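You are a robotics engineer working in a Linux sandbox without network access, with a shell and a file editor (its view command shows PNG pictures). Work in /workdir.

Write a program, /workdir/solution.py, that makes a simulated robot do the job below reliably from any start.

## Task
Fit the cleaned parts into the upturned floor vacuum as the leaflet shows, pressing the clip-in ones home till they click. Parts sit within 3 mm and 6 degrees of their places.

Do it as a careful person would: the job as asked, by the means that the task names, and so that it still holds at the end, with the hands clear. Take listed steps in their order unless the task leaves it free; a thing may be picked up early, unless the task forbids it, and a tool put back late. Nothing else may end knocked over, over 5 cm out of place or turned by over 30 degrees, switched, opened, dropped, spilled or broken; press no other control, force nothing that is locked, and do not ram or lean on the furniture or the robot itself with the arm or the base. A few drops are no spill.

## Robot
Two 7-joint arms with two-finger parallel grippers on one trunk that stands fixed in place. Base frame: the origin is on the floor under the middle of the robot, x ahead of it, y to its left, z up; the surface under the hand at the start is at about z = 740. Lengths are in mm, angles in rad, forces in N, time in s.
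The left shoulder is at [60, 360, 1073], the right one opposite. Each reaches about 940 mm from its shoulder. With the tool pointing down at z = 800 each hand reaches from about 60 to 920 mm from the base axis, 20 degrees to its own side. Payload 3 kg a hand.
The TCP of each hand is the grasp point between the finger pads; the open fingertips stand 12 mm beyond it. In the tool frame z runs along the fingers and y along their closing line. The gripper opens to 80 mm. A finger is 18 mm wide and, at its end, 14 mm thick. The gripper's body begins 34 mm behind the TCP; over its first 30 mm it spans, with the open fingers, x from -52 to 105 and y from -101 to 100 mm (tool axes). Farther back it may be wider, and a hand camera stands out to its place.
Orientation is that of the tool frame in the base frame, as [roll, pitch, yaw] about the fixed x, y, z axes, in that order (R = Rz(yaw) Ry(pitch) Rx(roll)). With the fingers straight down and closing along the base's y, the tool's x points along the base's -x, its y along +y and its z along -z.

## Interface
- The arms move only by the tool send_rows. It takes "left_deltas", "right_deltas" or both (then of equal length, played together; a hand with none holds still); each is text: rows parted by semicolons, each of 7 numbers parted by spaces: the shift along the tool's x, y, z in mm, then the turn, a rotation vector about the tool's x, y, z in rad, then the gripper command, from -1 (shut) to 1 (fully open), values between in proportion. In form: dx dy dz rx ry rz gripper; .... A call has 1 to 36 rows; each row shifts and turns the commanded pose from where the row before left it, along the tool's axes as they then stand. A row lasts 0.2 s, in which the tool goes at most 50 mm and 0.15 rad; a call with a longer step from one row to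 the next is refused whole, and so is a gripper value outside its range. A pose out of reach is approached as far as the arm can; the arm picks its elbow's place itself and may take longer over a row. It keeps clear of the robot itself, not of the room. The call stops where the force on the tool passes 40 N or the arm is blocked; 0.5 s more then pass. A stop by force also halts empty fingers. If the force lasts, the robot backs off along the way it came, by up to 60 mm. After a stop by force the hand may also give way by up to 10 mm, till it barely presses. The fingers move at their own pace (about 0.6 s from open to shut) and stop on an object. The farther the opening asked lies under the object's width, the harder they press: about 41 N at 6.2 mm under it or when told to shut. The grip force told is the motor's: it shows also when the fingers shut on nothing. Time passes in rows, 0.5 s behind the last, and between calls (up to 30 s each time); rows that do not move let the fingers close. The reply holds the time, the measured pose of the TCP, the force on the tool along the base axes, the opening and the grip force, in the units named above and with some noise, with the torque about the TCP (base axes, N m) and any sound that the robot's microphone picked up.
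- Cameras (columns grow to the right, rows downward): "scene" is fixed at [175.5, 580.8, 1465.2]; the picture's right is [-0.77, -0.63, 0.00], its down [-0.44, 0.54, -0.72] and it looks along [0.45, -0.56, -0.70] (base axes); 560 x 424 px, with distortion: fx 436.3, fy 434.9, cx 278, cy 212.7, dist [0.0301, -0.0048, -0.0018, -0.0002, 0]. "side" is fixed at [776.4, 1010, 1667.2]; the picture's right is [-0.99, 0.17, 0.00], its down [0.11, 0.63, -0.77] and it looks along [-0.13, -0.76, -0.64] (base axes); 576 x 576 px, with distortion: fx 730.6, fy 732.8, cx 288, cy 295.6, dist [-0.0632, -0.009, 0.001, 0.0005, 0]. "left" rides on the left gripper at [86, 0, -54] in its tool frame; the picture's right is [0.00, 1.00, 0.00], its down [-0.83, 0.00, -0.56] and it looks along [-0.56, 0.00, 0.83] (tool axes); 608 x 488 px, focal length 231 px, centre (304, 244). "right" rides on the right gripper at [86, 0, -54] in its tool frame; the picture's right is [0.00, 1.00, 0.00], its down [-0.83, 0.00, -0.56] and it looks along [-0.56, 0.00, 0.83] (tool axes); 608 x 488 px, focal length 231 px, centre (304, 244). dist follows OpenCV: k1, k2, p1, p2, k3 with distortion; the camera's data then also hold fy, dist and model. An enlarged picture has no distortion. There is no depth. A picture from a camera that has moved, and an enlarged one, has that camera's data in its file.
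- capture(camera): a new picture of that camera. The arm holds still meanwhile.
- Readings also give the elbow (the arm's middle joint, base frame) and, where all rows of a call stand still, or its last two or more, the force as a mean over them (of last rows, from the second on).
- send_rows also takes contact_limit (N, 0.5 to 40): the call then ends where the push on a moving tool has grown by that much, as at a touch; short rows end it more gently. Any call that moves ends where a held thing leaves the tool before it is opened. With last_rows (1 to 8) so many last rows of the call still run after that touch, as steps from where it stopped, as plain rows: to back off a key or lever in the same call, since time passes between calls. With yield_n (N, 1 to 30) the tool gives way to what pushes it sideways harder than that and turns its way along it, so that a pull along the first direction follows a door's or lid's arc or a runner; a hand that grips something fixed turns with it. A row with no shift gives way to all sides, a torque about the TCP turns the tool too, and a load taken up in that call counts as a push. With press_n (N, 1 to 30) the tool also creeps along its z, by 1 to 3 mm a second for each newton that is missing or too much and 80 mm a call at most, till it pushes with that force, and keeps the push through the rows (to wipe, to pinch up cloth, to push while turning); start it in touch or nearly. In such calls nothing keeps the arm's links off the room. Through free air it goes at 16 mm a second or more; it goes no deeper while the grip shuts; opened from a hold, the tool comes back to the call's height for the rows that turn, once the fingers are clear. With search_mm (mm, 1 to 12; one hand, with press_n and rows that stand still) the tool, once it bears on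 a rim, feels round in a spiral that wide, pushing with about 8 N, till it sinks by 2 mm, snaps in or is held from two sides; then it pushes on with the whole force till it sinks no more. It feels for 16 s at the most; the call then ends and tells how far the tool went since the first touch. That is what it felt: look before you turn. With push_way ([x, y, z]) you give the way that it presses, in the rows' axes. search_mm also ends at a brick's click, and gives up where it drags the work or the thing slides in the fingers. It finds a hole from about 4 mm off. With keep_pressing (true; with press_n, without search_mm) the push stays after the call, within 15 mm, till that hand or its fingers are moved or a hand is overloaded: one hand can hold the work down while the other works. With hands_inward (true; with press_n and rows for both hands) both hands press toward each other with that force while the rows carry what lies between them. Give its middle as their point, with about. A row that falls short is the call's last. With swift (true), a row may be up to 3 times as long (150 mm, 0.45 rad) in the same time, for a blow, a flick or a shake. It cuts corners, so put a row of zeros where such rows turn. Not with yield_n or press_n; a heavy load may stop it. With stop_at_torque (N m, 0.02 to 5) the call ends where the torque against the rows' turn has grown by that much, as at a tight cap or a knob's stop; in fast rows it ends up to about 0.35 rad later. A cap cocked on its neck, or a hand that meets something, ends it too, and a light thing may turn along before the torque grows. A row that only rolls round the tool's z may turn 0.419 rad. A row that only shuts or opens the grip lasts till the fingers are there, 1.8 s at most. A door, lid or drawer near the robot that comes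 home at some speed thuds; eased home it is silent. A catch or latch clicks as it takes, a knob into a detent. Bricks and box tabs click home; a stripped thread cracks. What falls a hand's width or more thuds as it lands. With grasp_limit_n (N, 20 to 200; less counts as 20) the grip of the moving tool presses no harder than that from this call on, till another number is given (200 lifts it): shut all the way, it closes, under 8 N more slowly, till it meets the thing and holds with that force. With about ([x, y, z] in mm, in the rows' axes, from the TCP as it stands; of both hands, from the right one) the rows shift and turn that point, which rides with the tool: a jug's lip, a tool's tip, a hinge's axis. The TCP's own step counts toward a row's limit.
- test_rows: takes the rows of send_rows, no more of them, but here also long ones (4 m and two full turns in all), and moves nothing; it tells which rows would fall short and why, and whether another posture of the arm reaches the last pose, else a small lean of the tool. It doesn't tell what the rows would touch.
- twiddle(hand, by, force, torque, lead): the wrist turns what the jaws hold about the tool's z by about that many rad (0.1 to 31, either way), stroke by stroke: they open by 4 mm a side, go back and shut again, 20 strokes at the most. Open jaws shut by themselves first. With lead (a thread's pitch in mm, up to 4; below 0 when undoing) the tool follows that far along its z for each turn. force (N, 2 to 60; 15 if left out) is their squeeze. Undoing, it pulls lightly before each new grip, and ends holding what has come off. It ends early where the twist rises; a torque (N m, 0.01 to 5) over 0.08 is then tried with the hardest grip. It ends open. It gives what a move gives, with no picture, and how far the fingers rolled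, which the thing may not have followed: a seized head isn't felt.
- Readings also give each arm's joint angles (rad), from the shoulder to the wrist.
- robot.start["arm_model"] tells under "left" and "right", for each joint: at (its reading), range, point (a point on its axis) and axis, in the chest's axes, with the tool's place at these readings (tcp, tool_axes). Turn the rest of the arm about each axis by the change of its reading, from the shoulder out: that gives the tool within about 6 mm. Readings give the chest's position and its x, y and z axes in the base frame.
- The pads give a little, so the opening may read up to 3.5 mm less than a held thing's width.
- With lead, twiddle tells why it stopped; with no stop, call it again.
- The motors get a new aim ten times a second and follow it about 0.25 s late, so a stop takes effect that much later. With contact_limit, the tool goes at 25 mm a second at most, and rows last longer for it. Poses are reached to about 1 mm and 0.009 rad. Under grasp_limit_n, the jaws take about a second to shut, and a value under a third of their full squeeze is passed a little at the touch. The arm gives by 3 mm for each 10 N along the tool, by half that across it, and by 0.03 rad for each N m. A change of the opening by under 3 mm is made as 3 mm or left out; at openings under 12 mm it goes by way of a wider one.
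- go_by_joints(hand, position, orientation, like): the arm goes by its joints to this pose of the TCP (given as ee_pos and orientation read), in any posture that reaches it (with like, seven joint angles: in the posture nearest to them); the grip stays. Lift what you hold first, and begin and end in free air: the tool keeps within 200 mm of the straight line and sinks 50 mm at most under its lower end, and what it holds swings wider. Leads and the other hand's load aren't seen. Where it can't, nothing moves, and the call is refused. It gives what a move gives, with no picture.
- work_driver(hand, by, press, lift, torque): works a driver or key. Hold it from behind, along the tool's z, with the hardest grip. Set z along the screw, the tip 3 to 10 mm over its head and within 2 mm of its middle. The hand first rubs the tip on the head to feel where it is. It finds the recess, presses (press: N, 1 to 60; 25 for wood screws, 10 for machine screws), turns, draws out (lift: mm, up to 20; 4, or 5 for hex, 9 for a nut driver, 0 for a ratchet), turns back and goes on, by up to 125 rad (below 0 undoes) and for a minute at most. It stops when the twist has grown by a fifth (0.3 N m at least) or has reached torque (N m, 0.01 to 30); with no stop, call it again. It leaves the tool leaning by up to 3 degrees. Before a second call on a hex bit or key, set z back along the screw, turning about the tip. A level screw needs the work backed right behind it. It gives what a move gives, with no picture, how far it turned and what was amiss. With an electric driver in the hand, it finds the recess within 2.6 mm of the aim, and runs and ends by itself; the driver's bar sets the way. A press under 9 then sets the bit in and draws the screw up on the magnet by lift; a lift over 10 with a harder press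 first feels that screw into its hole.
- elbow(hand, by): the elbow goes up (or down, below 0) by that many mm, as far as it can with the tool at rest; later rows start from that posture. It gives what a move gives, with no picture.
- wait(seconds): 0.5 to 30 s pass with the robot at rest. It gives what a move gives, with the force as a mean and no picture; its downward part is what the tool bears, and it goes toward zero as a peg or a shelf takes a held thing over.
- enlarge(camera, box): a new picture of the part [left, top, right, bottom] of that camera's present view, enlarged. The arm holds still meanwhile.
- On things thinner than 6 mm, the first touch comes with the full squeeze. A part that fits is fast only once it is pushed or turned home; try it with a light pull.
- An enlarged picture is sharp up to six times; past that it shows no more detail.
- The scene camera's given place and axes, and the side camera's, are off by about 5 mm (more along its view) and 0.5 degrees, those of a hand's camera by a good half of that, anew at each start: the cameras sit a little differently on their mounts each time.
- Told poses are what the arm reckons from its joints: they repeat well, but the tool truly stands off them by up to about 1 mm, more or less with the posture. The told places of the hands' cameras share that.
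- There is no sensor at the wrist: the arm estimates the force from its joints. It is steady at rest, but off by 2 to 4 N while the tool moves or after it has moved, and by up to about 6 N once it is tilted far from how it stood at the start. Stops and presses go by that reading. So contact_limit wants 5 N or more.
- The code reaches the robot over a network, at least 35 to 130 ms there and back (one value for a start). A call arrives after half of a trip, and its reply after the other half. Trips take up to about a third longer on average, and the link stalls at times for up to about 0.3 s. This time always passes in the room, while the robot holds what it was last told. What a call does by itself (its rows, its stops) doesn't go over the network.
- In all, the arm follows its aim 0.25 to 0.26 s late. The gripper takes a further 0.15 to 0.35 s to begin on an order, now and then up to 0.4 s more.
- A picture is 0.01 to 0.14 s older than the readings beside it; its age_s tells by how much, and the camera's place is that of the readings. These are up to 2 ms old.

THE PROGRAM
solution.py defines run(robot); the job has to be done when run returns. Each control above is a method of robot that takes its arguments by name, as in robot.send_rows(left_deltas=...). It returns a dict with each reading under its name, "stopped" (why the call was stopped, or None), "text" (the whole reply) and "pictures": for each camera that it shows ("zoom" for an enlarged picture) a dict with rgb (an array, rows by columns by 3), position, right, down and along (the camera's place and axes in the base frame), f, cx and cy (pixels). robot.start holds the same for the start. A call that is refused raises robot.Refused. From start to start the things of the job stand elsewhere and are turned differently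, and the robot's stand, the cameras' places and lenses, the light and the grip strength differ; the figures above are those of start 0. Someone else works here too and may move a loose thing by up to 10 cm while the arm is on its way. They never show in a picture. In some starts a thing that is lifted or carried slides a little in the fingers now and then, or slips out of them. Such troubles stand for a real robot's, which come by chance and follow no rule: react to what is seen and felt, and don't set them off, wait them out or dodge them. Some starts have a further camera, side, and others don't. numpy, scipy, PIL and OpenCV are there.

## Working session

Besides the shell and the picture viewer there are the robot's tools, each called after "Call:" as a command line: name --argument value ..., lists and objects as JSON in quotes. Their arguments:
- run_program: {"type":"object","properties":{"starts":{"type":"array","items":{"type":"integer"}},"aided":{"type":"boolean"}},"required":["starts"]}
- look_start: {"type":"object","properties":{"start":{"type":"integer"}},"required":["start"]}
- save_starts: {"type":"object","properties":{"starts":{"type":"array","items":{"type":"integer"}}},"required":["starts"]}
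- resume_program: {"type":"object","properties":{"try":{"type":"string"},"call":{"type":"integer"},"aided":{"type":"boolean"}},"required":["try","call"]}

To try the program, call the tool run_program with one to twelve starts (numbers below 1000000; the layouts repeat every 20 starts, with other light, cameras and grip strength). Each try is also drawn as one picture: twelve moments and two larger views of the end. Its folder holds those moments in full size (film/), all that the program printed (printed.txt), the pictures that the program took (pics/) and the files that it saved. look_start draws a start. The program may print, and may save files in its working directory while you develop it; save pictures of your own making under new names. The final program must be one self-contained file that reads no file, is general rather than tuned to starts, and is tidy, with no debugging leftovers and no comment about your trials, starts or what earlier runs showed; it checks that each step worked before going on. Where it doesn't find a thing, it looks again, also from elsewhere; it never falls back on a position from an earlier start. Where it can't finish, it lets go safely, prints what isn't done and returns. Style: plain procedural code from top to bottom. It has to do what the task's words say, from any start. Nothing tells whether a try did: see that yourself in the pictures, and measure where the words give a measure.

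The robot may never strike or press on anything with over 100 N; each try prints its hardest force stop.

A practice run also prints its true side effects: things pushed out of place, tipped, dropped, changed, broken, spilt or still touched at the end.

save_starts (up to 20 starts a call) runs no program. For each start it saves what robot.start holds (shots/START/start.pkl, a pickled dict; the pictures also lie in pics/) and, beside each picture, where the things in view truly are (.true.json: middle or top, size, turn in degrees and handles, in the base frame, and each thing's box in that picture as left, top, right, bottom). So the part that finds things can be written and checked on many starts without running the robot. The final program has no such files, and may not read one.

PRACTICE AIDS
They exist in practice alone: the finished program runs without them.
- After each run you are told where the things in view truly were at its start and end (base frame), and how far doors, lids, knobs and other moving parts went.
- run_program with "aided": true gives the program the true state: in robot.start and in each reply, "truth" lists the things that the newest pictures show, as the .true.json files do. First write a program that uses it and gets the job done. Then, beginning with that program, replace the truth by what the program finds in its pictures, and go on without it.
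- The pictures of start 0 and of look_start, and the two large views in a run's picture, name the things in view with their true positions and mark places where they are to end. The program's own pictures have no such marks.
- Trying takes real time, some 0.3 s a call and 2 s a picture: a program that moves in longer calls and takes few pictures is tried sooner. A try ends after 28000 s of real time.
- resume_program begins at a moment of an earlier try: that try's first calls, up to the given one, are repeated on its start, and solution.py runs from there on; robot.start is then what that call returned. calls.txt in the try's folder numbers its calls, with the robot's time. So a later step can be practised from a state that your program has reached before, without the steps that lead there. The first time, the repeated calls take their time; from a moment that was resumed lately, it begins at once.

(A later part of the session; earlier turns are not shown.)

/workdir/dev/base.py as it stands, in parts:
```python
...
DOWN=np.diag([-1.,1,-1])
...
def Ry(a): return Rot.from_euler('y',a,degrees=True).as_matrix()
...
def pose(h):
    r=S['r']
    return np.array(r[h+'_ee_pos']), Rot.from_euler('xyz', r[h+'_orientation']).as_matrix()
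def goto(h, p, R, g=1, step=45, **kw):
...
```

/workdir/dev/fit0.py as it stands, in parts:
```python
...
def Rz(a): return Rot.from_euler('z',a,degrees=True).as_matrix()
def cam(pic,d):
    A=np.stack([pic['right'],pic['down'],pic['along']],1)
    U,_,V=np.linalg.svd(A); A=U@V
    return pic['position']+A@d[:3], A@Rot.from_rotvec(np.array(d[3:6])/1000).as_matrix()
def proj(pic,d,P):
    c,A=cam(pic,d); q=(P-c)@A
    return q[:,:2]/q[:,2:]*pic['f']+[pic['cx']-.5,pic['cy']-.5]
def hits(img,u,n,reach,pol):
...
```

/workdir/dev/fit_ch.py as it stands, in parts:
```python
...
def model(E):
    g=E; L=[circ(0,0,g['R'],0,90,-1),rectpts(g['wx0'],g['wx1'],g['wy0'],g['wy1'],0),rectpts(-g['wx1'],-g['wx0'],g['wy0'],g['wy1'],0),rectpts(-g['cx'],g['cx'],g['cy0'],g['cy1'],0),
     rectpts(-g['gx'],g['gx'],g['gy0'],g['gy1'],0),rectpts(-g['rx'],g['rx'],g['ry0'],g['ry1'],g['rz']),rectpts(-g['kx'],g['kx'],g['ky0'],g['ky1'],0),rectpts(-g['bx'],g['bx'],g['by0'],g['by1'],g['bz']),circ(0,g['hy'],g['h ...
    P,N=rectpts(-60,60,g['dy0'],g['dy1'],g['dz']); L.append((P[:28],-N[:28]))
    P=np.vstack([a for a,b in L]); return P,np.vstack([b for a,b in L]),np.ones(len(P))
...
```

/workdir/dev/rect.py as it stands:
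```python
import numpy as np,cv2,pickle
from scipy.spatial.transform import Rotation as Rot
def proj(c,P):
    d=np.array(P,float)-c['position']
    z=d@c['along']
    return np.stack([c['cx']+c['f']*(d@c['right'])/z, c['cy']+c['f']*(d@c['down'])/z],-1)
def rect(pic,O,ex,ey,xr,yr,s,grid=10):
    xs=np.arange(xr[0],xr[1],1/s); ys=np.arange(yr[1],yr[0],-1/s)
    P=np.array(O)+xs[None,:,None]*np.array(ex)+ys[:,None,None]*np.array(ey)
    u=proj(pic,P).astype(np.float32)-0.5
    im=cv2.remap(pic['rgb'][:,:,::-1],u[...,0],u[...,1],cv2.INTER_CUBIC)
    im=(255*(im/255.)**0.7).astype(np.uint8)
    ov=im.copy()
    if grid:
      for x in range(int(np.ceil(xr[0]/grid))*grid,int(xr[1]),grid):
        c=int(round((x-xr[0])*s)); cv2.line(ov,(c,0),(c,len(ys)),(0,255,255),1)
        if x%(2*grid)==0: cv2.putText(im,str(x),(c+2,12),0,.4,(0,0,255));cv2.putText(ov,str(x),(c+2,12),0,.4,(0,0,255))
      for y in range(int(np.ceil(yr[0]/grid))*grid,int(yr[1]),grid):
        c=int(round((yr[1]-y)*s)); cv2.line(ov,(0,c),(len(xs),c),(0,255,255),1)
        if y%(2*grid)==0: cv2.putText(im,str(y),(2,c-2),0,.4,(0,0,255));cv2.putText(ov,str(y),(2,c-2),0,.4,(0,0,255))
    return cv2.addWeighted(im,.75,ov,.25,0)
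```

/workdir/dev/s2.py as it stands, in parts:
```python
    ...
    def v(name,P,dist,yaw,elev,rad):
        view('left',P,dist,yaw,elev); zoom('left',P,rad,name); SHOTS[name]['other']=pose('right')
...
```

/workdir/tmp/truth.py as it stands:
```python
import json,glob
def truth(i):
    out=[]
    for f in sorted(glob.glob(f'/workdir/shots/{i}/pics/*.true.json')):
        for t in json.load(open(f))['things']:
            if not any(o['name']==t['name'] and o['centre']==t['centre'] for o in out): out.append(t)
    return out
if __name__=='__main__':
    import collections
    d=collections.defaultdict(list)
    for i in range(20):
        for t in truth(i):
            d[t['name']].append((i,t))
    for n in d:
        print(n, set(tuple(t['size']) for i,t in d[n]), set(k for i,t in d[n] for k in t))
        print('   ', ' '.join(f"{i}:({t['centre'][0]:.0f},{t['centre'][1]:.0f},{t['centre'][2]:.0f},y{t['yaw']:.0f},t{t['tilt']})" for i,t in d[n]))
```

View /workdir/tmp/a.png

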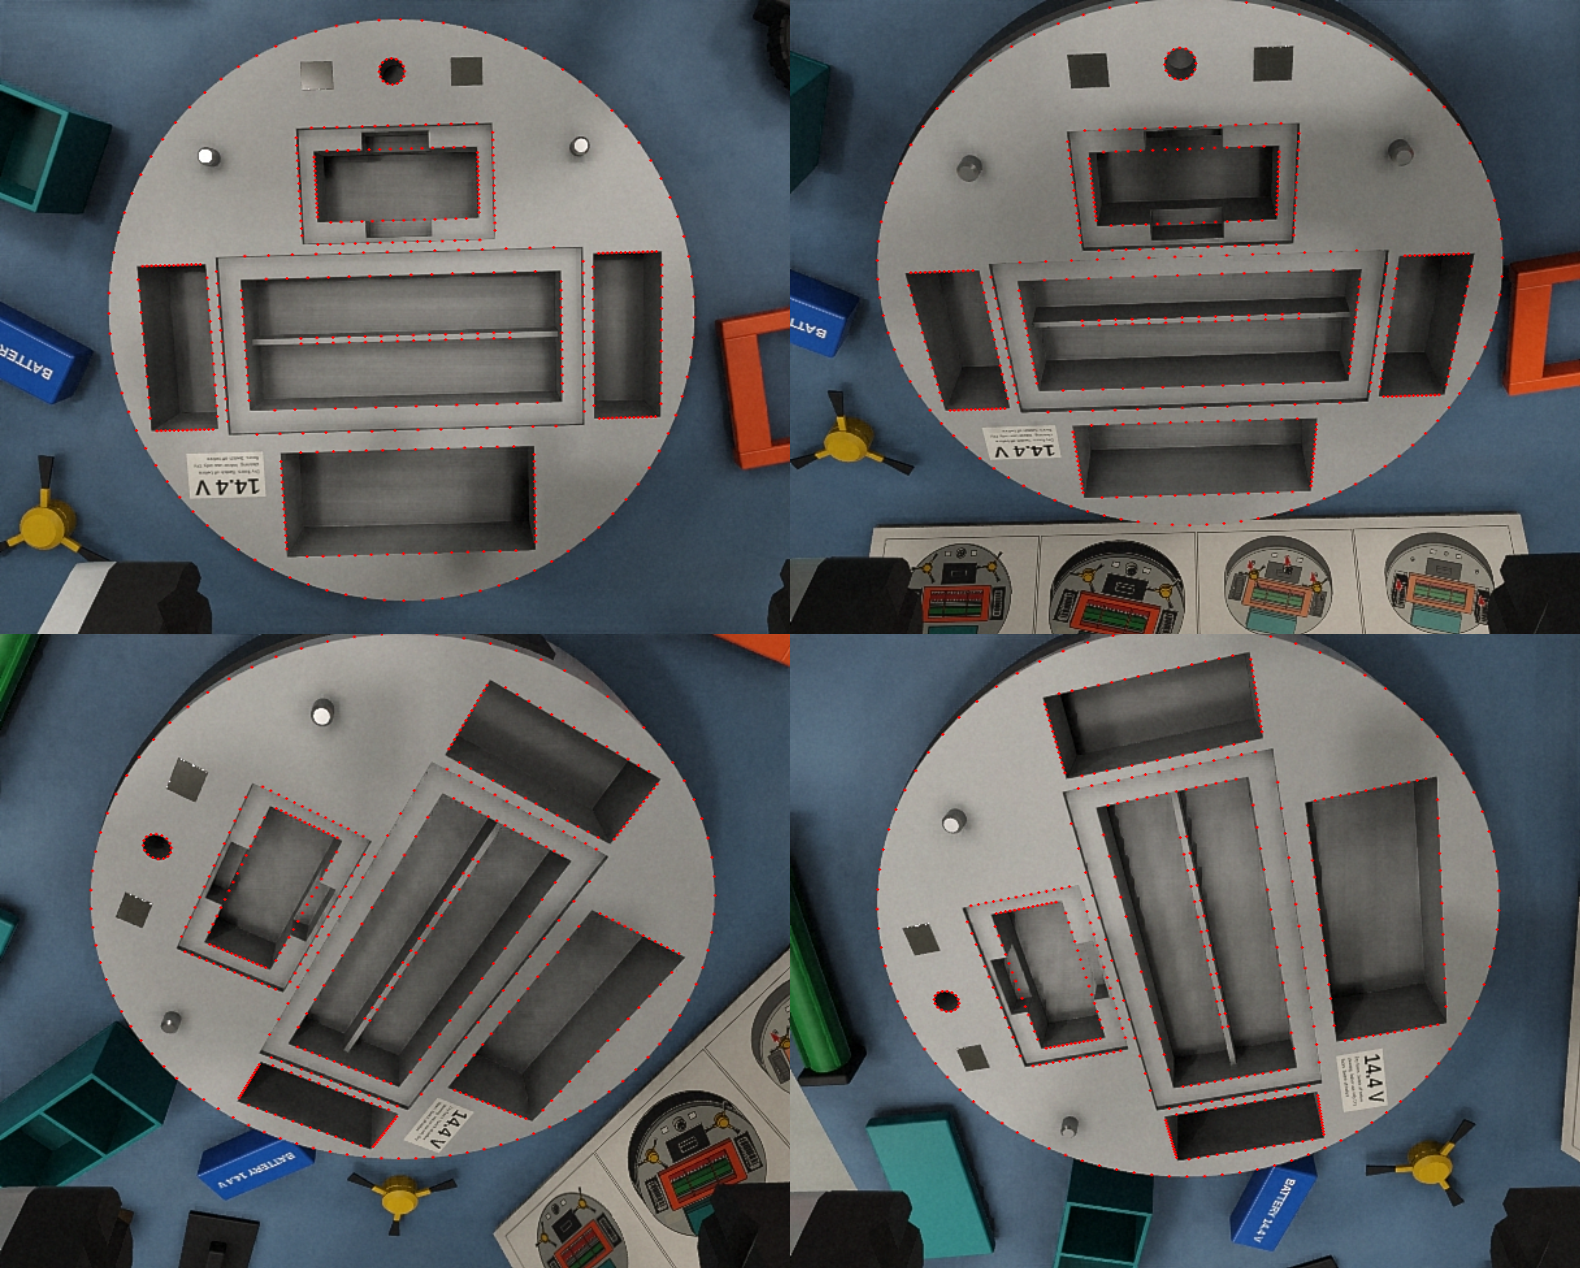

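```bash
cd /workdir
python3 - <<'E'
import sys; sys.path.insert(0,'dev')
from fit0 import *
import rect as RC
S=pickle.load(open('runs/005_start0/shots.pkl','rb'))
d=np.array([-3.55,-1.66,.25,4.94,6.24,2.62])
def fix(p):
    c,A=cam(p,d); q=dict(p); q.update(position=c,right=A[:,0],down=A[:,1],along=A[:,2]); return q
R=Rz(-88.29); O=np.array([650.14,-16.89,797.39])
print([ (k,(fix(S[k])['position']-O)@R) for k in ['ch_top','ch_ob0','ch_ob1','ch_ob2']])
out=[]
for k,o,ex,xr in [('ch_ob0',[0,111,0],0,(-70,70)),('ch_ob0',[0,39,0],0,(-70,70)),('ch_ob0',[0,-48,0],0,(-70,70)),('ch_ob0',[-104,46.7,0],0,(-70,70)),('ch_ob0',[84,-78,0],0,(-70,70)),('ch_ob2',[84,-78,0],1,(-70,70))]:
    out.append(RC.rect(fix(S[k]),O+R@o,R[:,ex],R[:,2],xr,(-55,15),5,5))
cv2.imwrite('tmp/a.png',np.vstack([np.hstack(out[i:i+2]) for i in (0,2,4)]))
a=[RC.rect(fix(S[k]),O+R@[sx*84,-78,8],R[:,0],R[:,1],(-12,12),(-12,12),12,2) for k,sx in [('ch_top',1),('ch_top',-1),('ch_ob0',1),('ch_ob0',-1),('ch_ob1',-1)]]
cv2.imwrite('tmp/b.png',np.hstack(a))
E
```

```text
[('ch_top', array([-31.2279012 , -42.92444897, 337.34307425])), ('ch_ob0', array([  -2.72846556, -190.28429109,  271.85148697])), ('ch_ob1', array([-165.75575477,  -94.82201526,  272.17443177])), ('ch_ob2', array([-164.06774946,   30.20177344,  288.15595499]))]
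```

View /workdir/tmp/a.png

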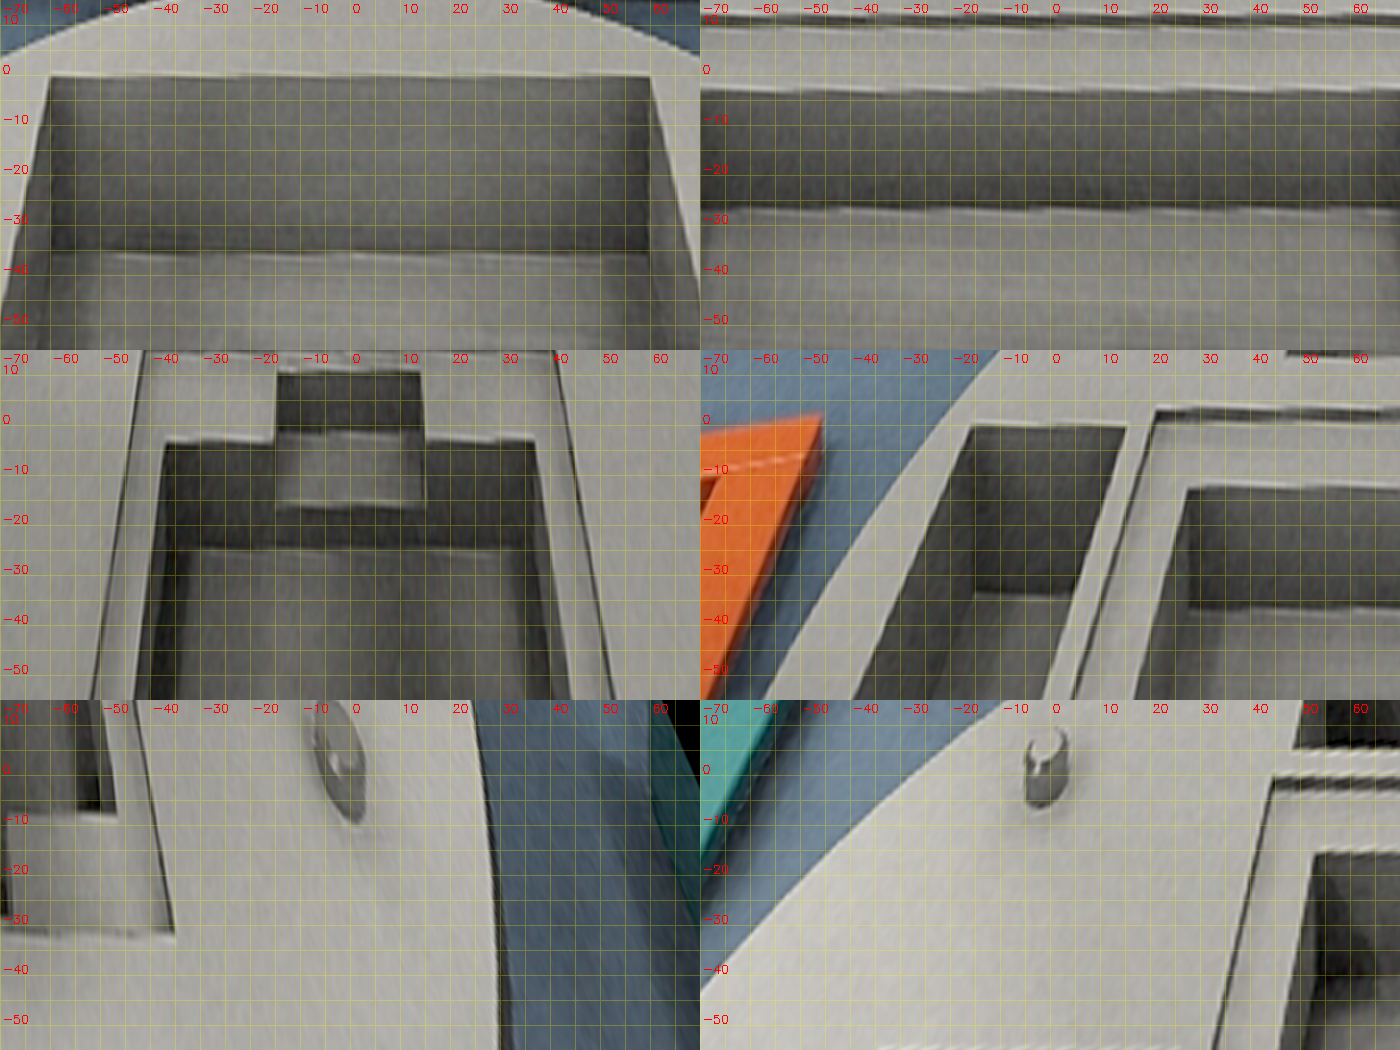

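View /workdir/tmp/b.png

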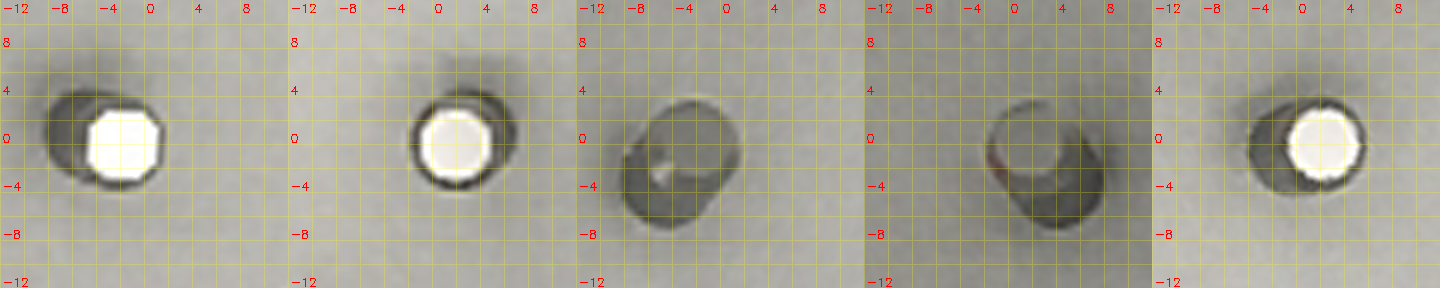

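```bash
cd /workdir
cat > dev/fit_parts.py <<'E'
import sys; sys.path.insert(0,'dev')
from fit0 import *
S=pickle.load(open('runs/005_start0/shots.pkl','rb'))
def box(cx,cy,hx,hy,z0,z1,r=0):
    o=np.array([[np.cos(a)*np.cos(b),np.sin(a)*np.cos(b),np.sin(b)] for a in np.radians([0,30,60,90]) for b in np.radians([0,30,60])]+[[0,0,1]])*r+[hx-r,hy-r,(z1-z0)/2-r]
    return np.vstack([o*[a,b,c] for a in(-1,1) for b in(-1,1) for c in(-1,1)])+[cx,cy,(z0+z1)/2]
def lathe(prof,n=48):
    a=np.arange(n)*2*np.pi/n
    return np.vstack([np.c_[r*np.cos(a),r*np.sin(a),z+0*a] for r,z in prof])
def sil(pic,d,prims,R,t,step=6,solo=()):
    U=[proj(pic,d,v@R.T+t).astype(np.float32) for v in prims]
    H=[cv2.convexHull(u,returnPoints=False)[:,0] for u in U]
    out=[]; base=0
    for k,(u,h) in enumerate(zip(U,H)):
        a,b=h,np.roll(h,-1); e=u[b]-u[a]; L=np.linalg.norm(e,axis=1); cum=np.r_[0,np.cumsum(L)]
        s=np.arange(step/2,cum[-1],step); i=np.searchsorted(cum,s)-1; f=(s-cum[i])/L[i]
        q=u[a[i]]+e[i]*f[:,None]; n=np.c_[e[i,1],-e[i,0]]/L[i,None]; n*=np.sign(((q-u.mean(0))*n).sum(1))[:,None]
        ok=np.ones(len(q),bool)
        for j in range(len(U)):
            if j!=k: ok&=np.array([cv2.pointPolygonTest(U[j][H[j]],(float(x),float(y)),True)<-3 for x,y in q])
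        out.append(np.c_[a[i]+base,b[i]+base,f,n][ok]); base+=len(u)
    return np.vstack(out)
def fit(name,pics,D,free,model,pose,reaches=(8,6,4,3,2,1.5,1,1),d0=np.zeros(6)):
    D=dict(D); D.update({f'c{i}':d0[i] for i in range(6)})
    for it,reach in enumerate(reaches):
        keys=['x','y','yaw']+(['c0','c1','c2'] if not d0.any() else [])+(free if it>=3 else [])
        gd=lambda E:np.array([E[f'c{i}'] for i in range(6)])
        obs=[]
        def pts(E,p,s):
            R,t=pose(E); V=np.vstack(model(E))@R.T+t
            return proj(p,gd(E),V[s[:,0].astype(int)]*(1-s[:,2:3])+V[s[:,1].astype(int)]*s[:,2:3])
        for p in pics:
            R,t=pose(D); s=sil(p,gd(D),model(D),R,t); u=pts(D,p,s); sc=p['f']/((t-p['position'])@p['along'])
            off,w=hits(p['rgb'].astype(np.float32),u,s[:,3:],max(2,reach*sc),np.zeros(len(u))); obs.append((s,u+s[:,3:]*off[:,None],np.minimum(w/3,1),sc))
        def res(x):
            E=dict(D); E.update(zip(keys,x))
            return np.r_[np.concatenate([((pts(E,p,s)-q)*s[:,3:]).sum(1)*w/sc for p,(s,q,w,sc) in zip(pics,obs)]),gd(E)[:3]/50,(x-[D[k] for k in keys])/20]
        r=least_squares(res,[D[k] for k in keys],loss='cauchy',f_scale=max(reach/6,.1),max_nfev=15); D.update(zip(keys,r.x))
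    print(name,np.median(abs(r.fun)).round(3),{k:round(float(D[k]),2) for k in keys})
    out=[]
    for p,(s,q,w,sc) in zip(pics,obs):
        im=(255*(p['rgb'][:,:,::-1]/255.)**.7).astype(np.uint8).copy()
        for u in pts(D,p,s): cv2.circle(im,tuple(np.round(u*16).astype(int).tolist()),20,(0,255,255),-1,16,4)
        out.append(cv2.resize(im,None,fx=.6,fy=.6,interpolation=cv2.INTER_AREA))
    return np.hstack(out)
dl=np.array([-3.55,-1.66,.25,4.94,6.24,2.62])
flat=lambda E:(Rz(E['yaw']),np.array([E['x'],E['y'],E.get('z',739.5)]))
Ry90=Rot.from_euler('y',90,degrees=True).as_matrix()
def side(h): return lambda E:(Rz(E['yaw'])@Ry90,np.array([E['x'],E['y'],E.get('z',739.5)+h]))
P=lambda n:[S[f'{n}{i}'] for i in range(3)]
X=lambda v:v[:,[2,1,0]]
rows=[]
rows.append(fit('wheel',P('wheelA'),dict(x=484,y=207,yaw=-24,h=34,r=1.5,hx=15,hy=38,wr=28,wz=32,wt=9),['h','r','hx','hy','wr','wz','wt'],lambda g:[box(0,0,g['hx'],g['hy'],0,g['h'],g['r']),X(lathe([(g['wr'],-g['wt']),(g['wr'],g['wt'])]))+[0,0,g['wz']]],side(15),d0=dl))
for n,x,y,a in [('rubber',448,-6,-97),('bristle',520,329,-116)]:
  rows.append(fit(n,P(n),dict(x=x,y=y,yaw=a,t=7,r=1.5,L=73,h=14,R=10.5),['t','r','L','h','R'],lambda g:[box(s*(g['L']-g['t']/2),0,g['t']/2,g['h'],0,2*g['h'],g['r']) for s in(-1,1)]+[X(lathe([(g['R'],-68),(g['R'],68)]))+[0,0,g['h']]],flat,d0=dl))
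rows.append(fit('guard',P('guard'),dict(x=680,y=235,yaw=-80,L=83,W=41,h=12,rw=10,ew=19,ez=4,rx=27,rt=1,z0=8,z1=12,r=1),['L','W','h','rw','ew','ez','rx','rt','z0','z1','r'],lambda g:[box(0,s*(g['W']-g['rw']/2),g['L'],g['rw']/2,0,g['h'],g['r']) for s in(-1,1)]+[box(s*(g['L']-g['ew']/2),0,g['ew']/2,g['W']-5,g['ez'],g['h'],g['r']) for s in(-1,1)]+[box(s*g['rx'],0,g['rt'],35,g['z0'],g['z1'],.3) for s in(-1,1)],flat,d0=dl))
B=lambda g:[box(0,0,g['hx'],g['hy'],0,g['h'],g['r'])]
rows.append(fit('battery',P('battery'),dict(x=667,y=-227,yaw=-119,hx=36,hy=15,h=20.5,r=1.5),['hx','hy','h','r'],B,flat))
rows.append(fit('cup',P('cup'),dict(x=553,y=-234,yaw=68,hx=59,hy=25,h=44,r=1),['hx','hy','h','r'],B,flat))
rows.append(fit('filter',P('filter'),dict(x=499,y=-426,yaw=80,hx=19.5,hy=21,h=35,r=1.5),['hx','hy','h','r'],B,flat))
rows.append(fit('cover',P('cover'),dict(x=687,y=-348,yaw=-75,hx=43,hy=25,h=3,r=1),['hx','hy','h','r'],B,flat))
rows.append(fit('lid',P('lid'),dict(x=459,y=-182,yaw=-94,hx=59,hy=25,h=13,z0=5,r=1.5),['hx','hy','h','z0','r'],lambda g:[box(0,0,g['hx'],g['hy'],g['z0'],g['h'],g['r'])],flat))
rows.append(fit('caster',P('caster'),dict(x=453,y=-336,yaw=-58,R=12,z0=13,z1=26,sr=5,br=9,bz=26,c=1),['R','z0','z1','sr','br','bz','c'],lambda g:[lathe([(g['R']-g['c'],g['z0']),(g['R'],g['z0']+g['c']),(g['R'],g['z1']-g['c']),(g['R']-g['c'],g['z1'])]),lathe([(g['sr']-1,0),(g['sr'],1),(g['sr'],15)]),lathe([(g['br']*np.cos(a),g['bz']+g['br']*np.sin(a)) for a in np.linspace(0,1.5,9)])],side(12)))
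cv2.imwrite('tmp/a.png',np.hstack([np.vstack(rows[:5]),np.vstack(rows[5:])]))
E
python3 dev/fit_parts.py
```

```text
wheel 0.11 {'x': 483.62, 'y': 206.44, 'yaw': -23.28, 'h': 34.08, 'r': 2.2, 'hx': 15.04, 'hy': 38.06, 'wr': 29.82, 'wz': 30.92, 'wt': 7.95}
rubber 0.093 {'x': 447.86, 'y': -5.86, 'yaw': -96.54, 't': 7.34, 'r': 3.66, 'L': 72.93, 'h': 14.89, 'R': 10.04}
bristle 0.162 {'x': 520.39, 'y': 328.88, 'yaw': -115.96, 't': 6.97, 'r': 2.35, 'L': 73.0, 'h': 14.19, 'R': 10.52}
guard 0.065 {'x': 679.76, 'y': 235.16, 'yaw': -79.37, 'L': 83.1, 'W': 40.99, 'h': 12.76, 'rw': 10.08, 'ew': 18.13, 'ez': 4.24, 'rx': 28.02, 'rt': 1.1, 'z0': 9.83, 'z1': 10.34, 'r': 2.19}
battery 0.076 {'x': 667.84, 'y': -226.41, 'yaw': -118.76, 'c0': 0.48, 'c1': 0.48, 'c2': -0.16, 'hx': 35.01, 'hy': 14.32, 'h': 21.79, 'r': 0.54}
cup 0.031 {'x': 553.19, 'y': -230.78, 'yaw': 67.78, 'c0': 4.57, 'c1': -0.71, 'c2': -21.87, 'hx': 62.3, 'hy': 25.93, 'h': 44.96, 'r': 1.81}
filter 0.073 {'x': 499.39, 'y': -426.07, 'yaw': 80.43, 'c0': 0.81, 'c1': 0.62, 'c2': -9.57, 'hx': 20.45, 'hy': 21.94, 'h': 37.06, 'r': 3.09}
cover 0.034 {'x': 687.7, 'y': -347.46, 'yaw': -75.09, 'c0': 0.97, 'c1': 0.37, 'c2': -26.68, 'hx': 47.77, 'hy': 27.79, 'h': 4.47, 'r': 1.48}
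lid 0.047 {'x': 456.25, 'y': -178.48, 'yaw': -93.8, 'c0': 4.02, 'c1': -2.34, 'c2': -5.6, 'hx': 59.61, 'hy': 25.21, 'h': 13.2, 'z0': 3.67, 'r': 2.17}
caster 0.093 {'x': 451.01, 'y': -332.75, 'yaw': -58.14, 'c0': 1.35, 'c1': -0.17, 'c2': -57.24, 'R': 14.92, 'z0': 14.6, 'z1': 32.58, 'sr': 6.16, 'br': 10.4, 'bz': 32.36, 'c': 2.57}
```

View /workdir/tmp/a.png

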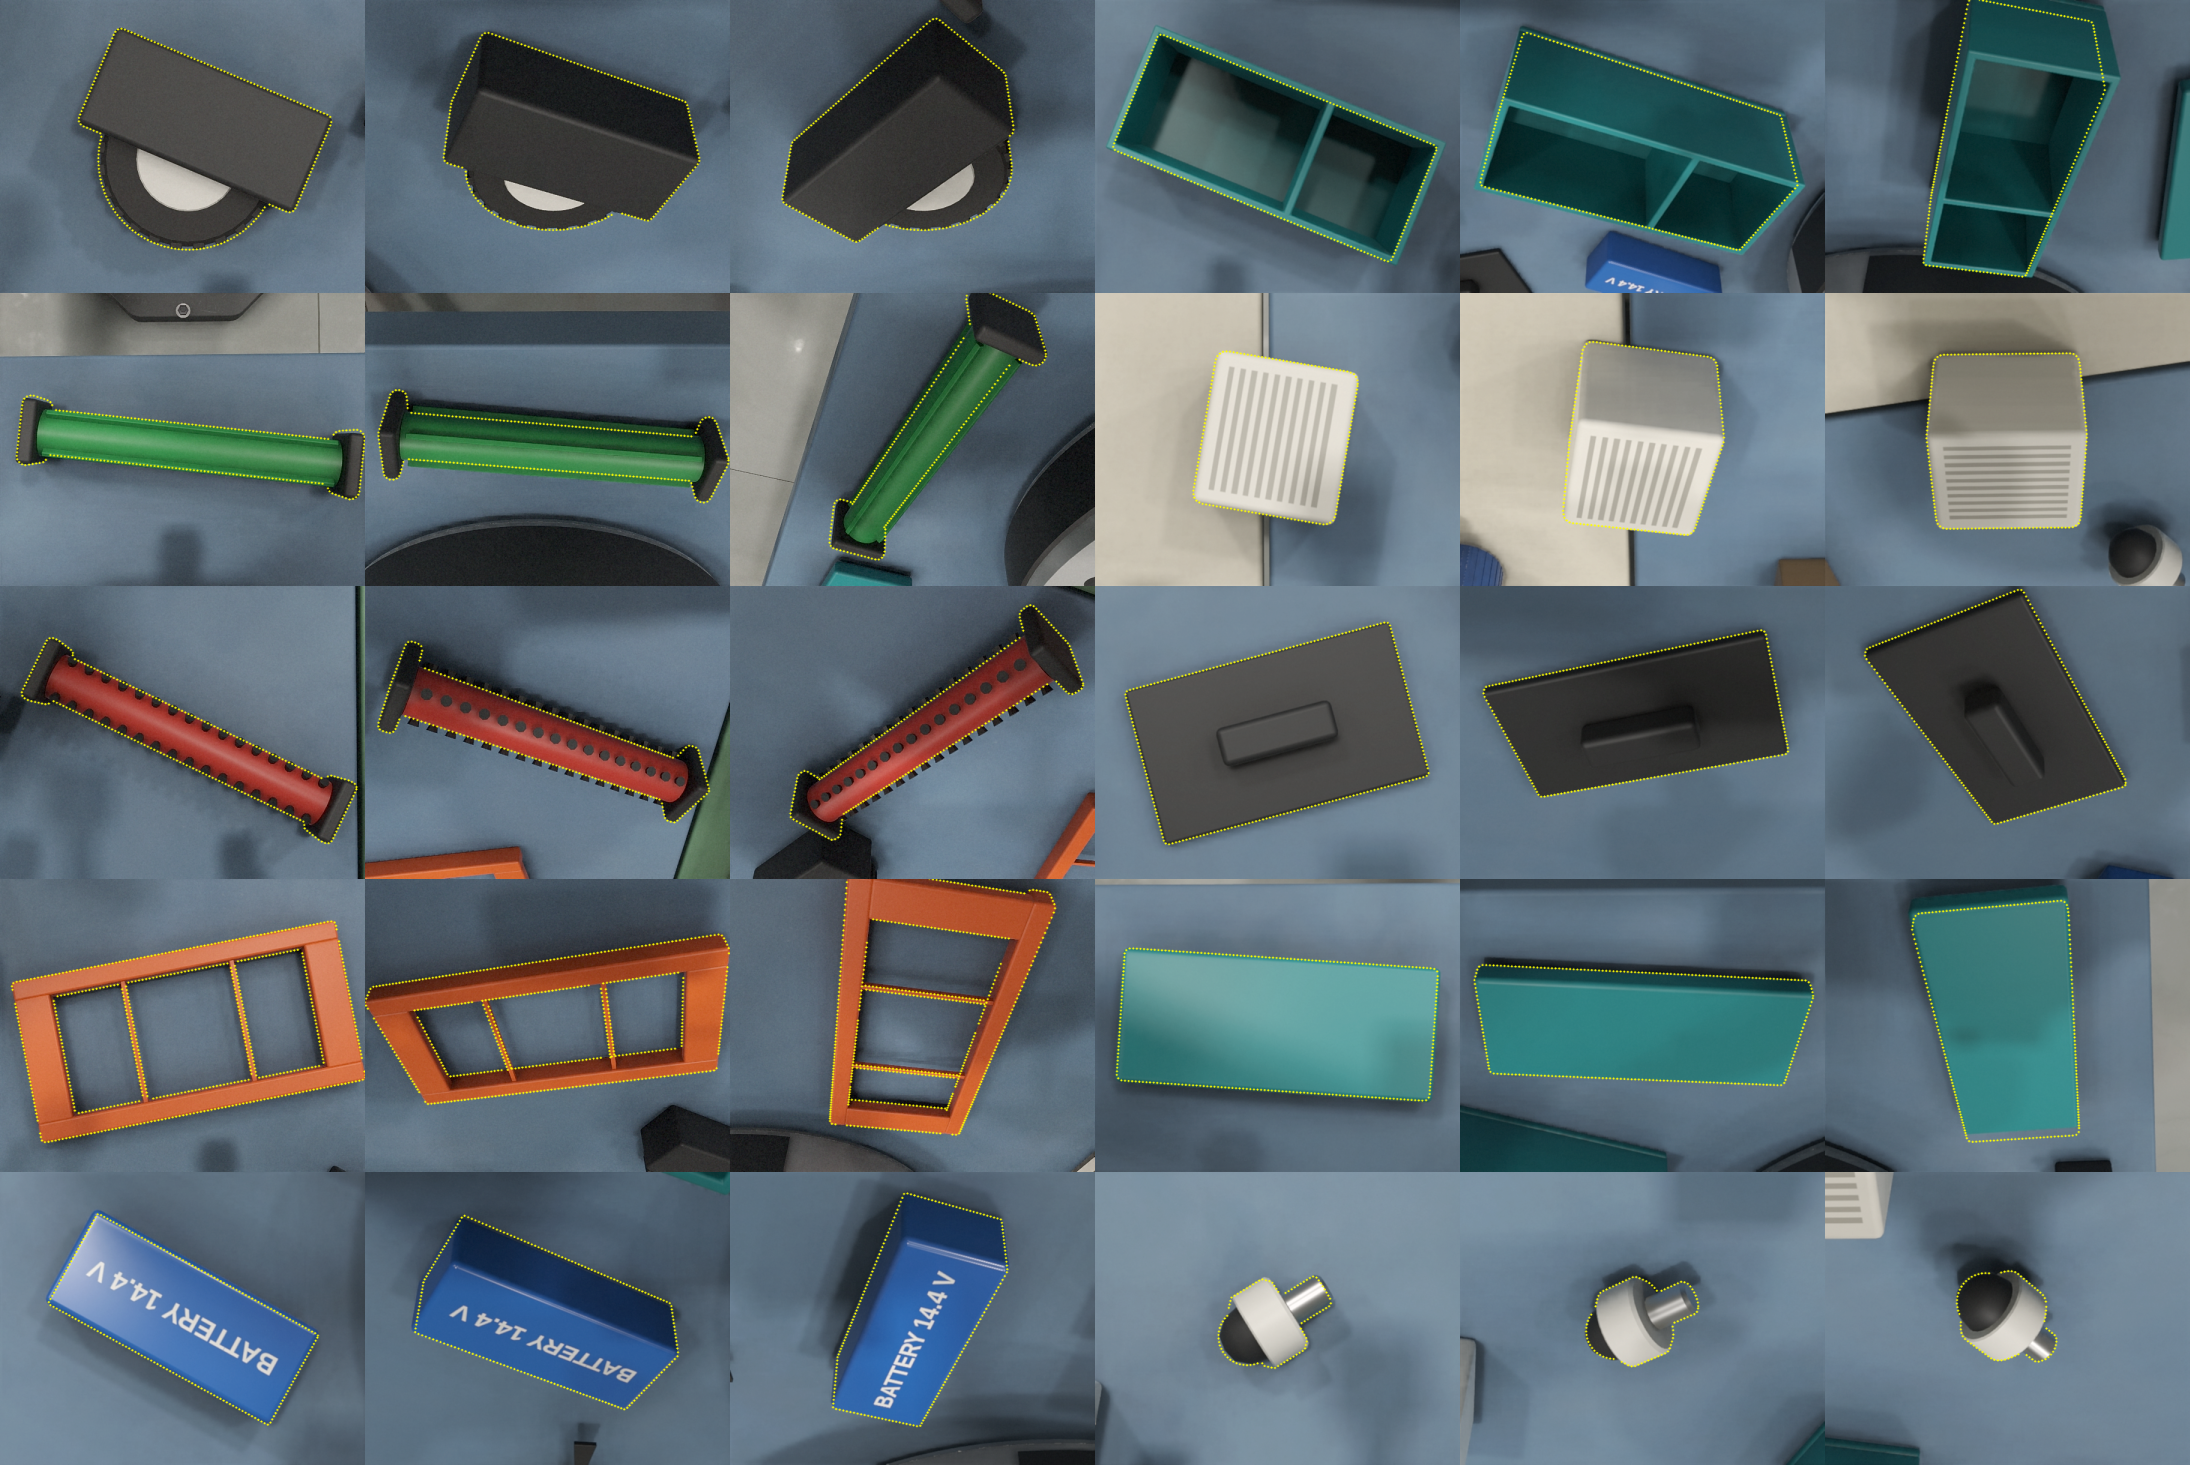

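```bash
cd /workdir
cat > dev/s3.py <<'E'
def run(robot):
    S['robot']=robot; S['r']=robot.start
    t=time.time()
    r=robot.test_rows(left_deltas='-600 0 0 0 0 0 1;0 0 200 0 0 0 1;600 0 0 0 0 0 1;0 0 0 0 0 -2.5 1')
    print({k:v for k,v in r.items() if k!='truth'})
    r=robot.test_rows(left_deltas='0 0 100 0 0 0 1;0 0 0 0 0 2.5 1')
    print({k:v for k,v in r.items() if k!='truth'})
    goto('left',[480,380,1000],DOWN); print(pose('left')[0],S['r']['left_orientation'])
    for i in range(3):
        S['r']=robot.send_rows(left_deltas='0 0 0 0 0 0 1;0 0 0 0 0 0 1');print('zero',pose('left')[0],S['r']['left_orientation'])
    for i in range(3):
        goto('left',[480,380,1000],DOWN); print('again',pose('left')[0],S['r']['left_orientation'])
    for i in range(4):
        S['r']=robot.send_rows(left_deltas='0.3 0 0 0 0 0.002 1');print('small',pose('left')[0],S['r']['left_orientation'])
    goto('left',[450,330,900],DOWN)
    for tilt in (0,30,40,50,-45,-55,-65):
        # free patch of green neighbour table edge / mat
        R=Rz(-90)@Ry(-tilt)@DOWN if tilt>=0 else Rz(90-180)@Ry(-tilt)@DOWN
        p=np.array([570,180,880.]) if tilt>=0 else np.array([570,180,880.])
        break
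    print(time.time()-t)
E
python3 - <<'E'
import sys; sys.path.insert(0,'/workdir/tmp')
from truth import truth
for i in (1,9,12): print(i,[(t['name'][:8],t['centre'][:2]) for t in truth(i)])
E
cat dev/base.py dev/s3.py > solution.py
```

```text
1 [('floor va', [522.0, 166.0]), ('bristle ', [315.0, 171.0]), ('rubber r', [362.0, 347.0]), ('battery ', [539.0, -31.0]), ('dust cup', [371.0, -77.0]), ('pleated ', [305.0, -166.0]), ('brush gu', [478.0, 440.0]), ('wheel un', [632.0, 422.0]), ('wheel un', [337.0, 438.0]), ('battery ', [543.0, -215.0]), ('ball cas', [292.0, -81.0]), ('corner b', [632.0, -33.0]), ('corner b', [719.0, -188.0]), ('dust cup', [463.0, -62.0]), ('caster s', [449.0, -205.0]), ('red labe', [529.0, -350.0])]
9 [('floor va', [502.0, 86.0]), ('bristle ', [355.0, 443.0]), ('rubber r', [299.0, 150.0]), ('battery ', [618.0, -102.0]), ('dust cup', [374.0, -135.0]), ('pleated ', [299.0, -231.0]), ('brush gu', [506.0, 345.0]), ('wheel un', [689.0, 420.0]), ('wheel un', [621.0, 296.0]), ('battery ', [543.0, -261.0]), ('ball cas', [538.0, -138.0]), ('corner b', [279.0, -56.0]), ('corner b', [732.0, -206.0]), ('dust cup', [454.0, -140.0]), ('red labe', [529.0, -400.0]), ('trigger ', [582.0, -490.0])]
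12 [('floor va', [489.0, 40.0]), ('bristle ', [309.0, 17.0]), ('rubber r', [525.0, 275.0]), ('battery ', [536.0, -152.0]), ('dust cup', [343.0, -187.0]), ('pleated ', [460.0, -377.0]), ('brush gu', [494.0, 424.0]), ('wheel un', [351.0, 293.0]), ('wheel un', [669.0, 314.0]), ('battery ', [531.0, -295.0]), ('ball cas', [359.0, -310.0]), ('corner b', [618.0, -172.0]), ('corner b', [657.0, -303.0]), ('dust cup', [451.0, -189.0]), ('red labe', [529.0, -450.0]), ('trigger ', [582.0, -540.0])]
```

Call:
run_program --starts '[0]' --aided true

```text
start 0: the program ran to its end; ended at 12 s after 14 calls; force stops 0; side effects: none; picture: runs/007_start0/film.png
truly, at the start (base frame, mm): floor vacuum chassis middle [650.0, -17.0, 773.0], turned -88.0 degrees; bristle roller middle [520.0, 329.0, 754.0], turned -116.0 degrees; rubber roller middle [448.0, -6.0, 754.0], turned -97.0 degrees; battery pack middle [667.0, -227.0, 750.0], turned -119.0 degrees; dust cup middle [553.0, -234.0, 762.0], turned 68.0 degrees; pleated filter middle [499.0, -426.0, 757.0], turned 80.0 degrees; brush guard middle [680.0, 235.0, 746.0], turned -80.0 degrees; wheel unit middle [511.0, 195.0, 755.0], turned -24.0 degrees; wheel unit middle [795.0, 328.0, 755.0], turned -30.0 degrees; battery cover middle [687.0, -348.0, 747.0], turned -75.0 degrees; ball caster middle [462.0, -351.0, 752.0], turned -58.0 degrees; corner brush middle [770.0, -225.0, 748.0], turned -66.0 degrees; corner brush middle [834.0, -359.0, 748.0], turned -94.0 degrees; dust cup lid middle [459.0, -182.0, 746.0], turned -94.0 degrees; caster stand middle [599.0, -355.0, 749.0], turned -90.0 degrees; trigger head middle [577.0, -495.0, 772.0], turned 0.0 degrees
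truly, at the end (base frame, mm): floor vacuum chassis middle [650.0, -17.0, 773.0], turned -88.0 degrees; bristle roller middle [520.0, 329.0, 754.0], turned -116.0 degrees; rubber roller middle [448.0, -6.0, 754.0], turned -97.0 degrees; battery pack middle [667.0, -227.0, 750.0], turned -119.0 degrees; dust cup middle [553.0, -234.0, 762.0], turned 68.0 degrees; pleated filter middle [499.0, -426.0, 757.0], turned 80.0 degrees; brush guard middle [680.0, 235.0, 746.0], turned -80.0 degrees; wheel unit middle [511.0, 195.0, 755.0], turned -24.0 degrees; wheel unit middle [795.0, 328.0, 755.0], turned -30.0 degrees; battery cover middle [687.0, -348.0, 747.0], turned -75.0 degrees; ball caster middle [462.0, -351.0, 752.0], turned -58.0 degrees; corner brush middle [770.0, -225.0, 748.0], turned -66.0 degrees; corner brush middle [834.0, -359.0, 748.0], turned -94.0 degrees; dust cup lid middle [459.0, -182.0, 746.0], turned -94.0 degrees; caster stand middle [599.0, -355.0, 749.0], turned -90.0 degrees; trigger head middle [577.0, -495.0, 772.0], turned 0.0 degrees
{'stopped': None, 'text': 'left hand would fall short: row 1, 2, 3, 4 (row 1: the arm is stretched; short by 366.0 mm and 0.0 rad; another posture of the arm reaches the last pose)', 'left hand would fall short': 'row 1, 2, 3, 4 (row 1: the arm is stretched; short by 366.0 mm and 0.0 rad; another posture of the arm reaches the last pose)', 'pictures': {}}
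{'stopped': None, 'text': 'every row is in reach', 'every row is in reach': '', 'pictures': {}}
[480.  379.6 999.3] [-3.14, 0.002, 3.141]
zero [480.2 379.8 999.3] [3.141, 0.0, 3.141]
zero [480.2 379.7 999.3] [3.141, 0.0, 3.141]
zero [480.2 379.7 999.3] [3.141, 0.0, 3.141]
again [ 480.3  379.9 1000.6] [3.141, 0.0, -3.14]
again [480.1 380.2 999.7] [3.141, 0.0, -3.14]
again [480.1 380.1 999.7] [3.141, 0.0, -3.14]
small [480.1 380.1 999.7] [-3.141, 0.0, 3.133]
small [ 479.1  379.5 1000.1] [-3.141, 0.0, 3.133]
small [ 478.8  380.1 1000.1] [-3.141, 0.0, 3.133]
small [ 478.8  380.1 1000.1] [-3.141, 0.0, 3.133]
5.737467527389526
```

```bash
cd /workdir; cat > dev/s3.py <<'E'
def run(robot):
    S['robot']=robot; S['r']=robot.start
    goto('left',[520,200,900],DOWN)
    p0=np.array([520,200,900.])
    def show(tag):
        p,R=pose('left'); print(tag,np.round(p-p0,1),np.round(Rot.from_matrix(R@DOWN.T).as_rotvec()*1000).astype(int), S['r']['time_s'])
    show('arr')
    for i in range(3):
        S['r']=robot.wait(seconds=1); show('wait')
    for s in (1,-1):
      for i in range(6):
        S['r']=robot.send_rows(left_deltas=f'0 0 0 0 0 {-.003*s} 1');show(f'rz{s}')
    for s in (1,-1):
      for i in range(5):
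        S['r']=robot.send_rows(left_deltas=f'0 {.4*s} 0 0 0 0 1');show(f'y{s}')
    for k in range(3):
        S['r']=robot.send_rows(left_deltas=';'.join(['0 0 4 0 0 0 1']*5));show('down')
        S['r']=robot.send_rows(left_deltas=';'.join(['0 0 -4 0 0 0 1']*5));show('up')
    for k in range(6):
        S['r']=robot.send_rows(left_deltas=';'.join(['0 0 2 0 0 0 1']*2),contact_limit=8);show('downc'); print(S['r']['left_ft_force'])
E
cat dev/base.py dev/s3.py > solution.py
```

```text
(no output)
```

Call:
run_program --starts '[1]' --aided true

```text
start 1: the program ran to its end; ended at 39 s after 38 calls; force stops 0; side effects: none; picture: runs/008_start1/film.png
truly, at the start (base frame, mm): floor vacuum chassis middle [522.0, 166.0, 773.0], turned -91.0 degrees; bristle roller middle [315.0, 171.0, 754.0], turned -97.0 degrees; rubber roller middle [362.0, 347.0, 754.0], turned -169.0 degrees; battery pack middle [539.0, -31.0, 750.0], turned -87.0 degrees; dust cup middle [371.0, -77.0, 762.0], turned -91.0 degrees; pleated filter middle [305.0, -166.0, 757.0], turned 174.0 degrees; brush guard middle [478.0, 440.0, 746.0], turned 178.0 degrees; wheel unit middle [632.0, 422.0, 755.0], turned -67.0 degrees; wheel unit middle [337.0, 438.0, 755.0], turned -30.0 degrees; battery cover middle [543.0, -215.0, 747.0], turned -95.0 degrees; ball caster middle [292.0, -81.0, 752.0], turned 113.0 degrees; corner brush middle [632.0, -33.0, 748.0], turned -62.0 degrees; corner brush middle [719.0, -188.0, 748.0], turned 123.0 degrees; dust cup lid middle [463.0, -62.0, 746.0], turned -96.0 degrees; caster stand middle [449.0, -205.0, 749.0], turned -90.0 degrees; red label bottle middle [529.0, -350.0, 800.0], turned -90.0 degrees
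truly, at the end (base frame, mm): floor vacuum chassis middle [522.0, 166.0, 773.0], turned -91.0 degrees; bristle roller middle [315.0, 171.0, 754.0], turned -97.0 degrees; rubber roller middle [362.0, 347.0, 754.0], turned -169.0 degrees; battery pack middle [539.0, -31.0, 750.0], turned -87.0 degrees; dust cup middle [371.0, -77.0, 762.0], turned -91.0 degrees; pleated filter middle [305.0, -166.0, 757.0], turned 174.0 degrees; brush guard middle [478.0, 440.0, 746.0], turned 178.0 degrees; wheel unit middle [632.0, 422.0, 755.0], turned -67.0 degrees; wheel unit middle [337.0, 438.0, 755.0], turned -30.0 degrees; battery cover middle [543.0, -215.0, 747.0], turned -95.0 degrees; ball caster middle [292.0, -81.0, 752.0], turned 113.0 degrees; corner brush middle [632.0, -33.0, 748.0], turned -62.0 degrees; corner brush middle [719.0, -188.0, 748.0], turned 123.0 degrees; dust cup lid middle [463.0, -62.0, 746.0], turned -96.0 degrees; leaflet middle [793.0, 140.0, 873.0], turned -90.0 degrees; caster stand middle [449.0, -205.0, 749.0], turned -90.0 degrees
arr [-1.  -0.5  0.5] [ 2  2 -1] 1.2
wait [-0.9 -0.3  0.2] [ 0  0 -1] 2.8
wait [-0.9 -0.3  0.1] [ 0  0 -1] 4.4
wait [-0.9 -0.3  0.2] [ 0  0 -1] 6.0
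rz1 [-0.9 -0.3  0.1] [ 0  0 -1] 6.8
rz1 [-0.2  0.8  0. ] [0 0 9] 7.6
rz1 [-0.3  0.8 -0.1] [0 0 9] 8.4
rz1 [-0.3  0.8 -0.1] [0 0 9] 9.2
rz1 [-0.3  0.8 -0.1] [ 0  0 18] 10.0
rz1 [-0.3  0.8 -0.1] [ 0  0 18] 10.8
rz-1 [-0.2  0.8 -0.1] [ 0  0 18] 11.6
rz-1 [-0.3  0.8 -0.1] [ 0  0 18] 12.4
rz-1 [-0.3  0.8 -0.1] [0 0 9] 13.2
rz-1 [-0.3  0.8 -0.1] [0 0 9] 14.0
rz-1 [-0.3  0.8 -0.1] [0 0 9] 14.8
rz-1 [-0.3  0.8 -0.1] [ 0  0 -1] 15.6
y1 [-0.3  0.8 -0.1] [ 0  0 -1] 16.4
y1 [-0.3  0.8 -0.1] [ 0  0 -1] 17.2
y1 [ 0.1  1.6 -0.1] [ 0  0 -1] 18.0
y1 [ 0.1  1.6 -0.2] [ 0  0 -1] 18.8
y1 [ 0.1  1.6 -0.2] [ 0  0 -1] 19.6
y-1 [ 0.1  1.6 -0.2] [ 0  0 -1] 20.4
y-1 [ 0.1  1.6 -0.2] [ 0  0 -1] 21.2
y-1 [-0.4  0.6  0. ] [ 0  0 -1] 22.0
y-1 [-0.4  0.6  0.1] [ 0  0 -1] 22.8
y-1 [-0.4  0.6  0. ] [ 0  0 -1] 23.6
down [ -0.4   0.7 -20. ] [ 0  0 -1] 25.1
up [0.2 0.3 0. ] [ 0 -1 -1] 26.8
down [ -0.1   0.1 -20.2] [ 0  0 -1] 28.4
up [-0.2  0.2  0.3] [ 0 -1 -1] 29.9
down [ -0.3  -0.2 -20.3] [ 0  0 -1] 31.6
up [-0.5  0.  -0.1] [ 0 -1 -1] 33.1
downc [-0.4  0.  -4. ] [ 0  0 -1] 34.2
[0.2, -0.3, 0.9]
downc [-0.4  0.  -8.2] [ 0  0 -1] 35.2
[0.5, 0.8, 1.5]
downc [ -0.1   0.2 -12. ] [ 0  0 -1] 36.2
[0.2, 0.7, 2.0]
downc [ -0.3  -0.2 -16.1] [ 0  0 -1] 37.2
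[0.3, 0.9, 1.6]
downc [ -0.4  -0.1 -20.1] [ 0  0 -1] 38.2
[-0.2, 0.4, 1.7]
downc [ -0.4   0.  -23.9] [ 0  0 -1] 39.2
[0.6, 0.3, 2.6]
```

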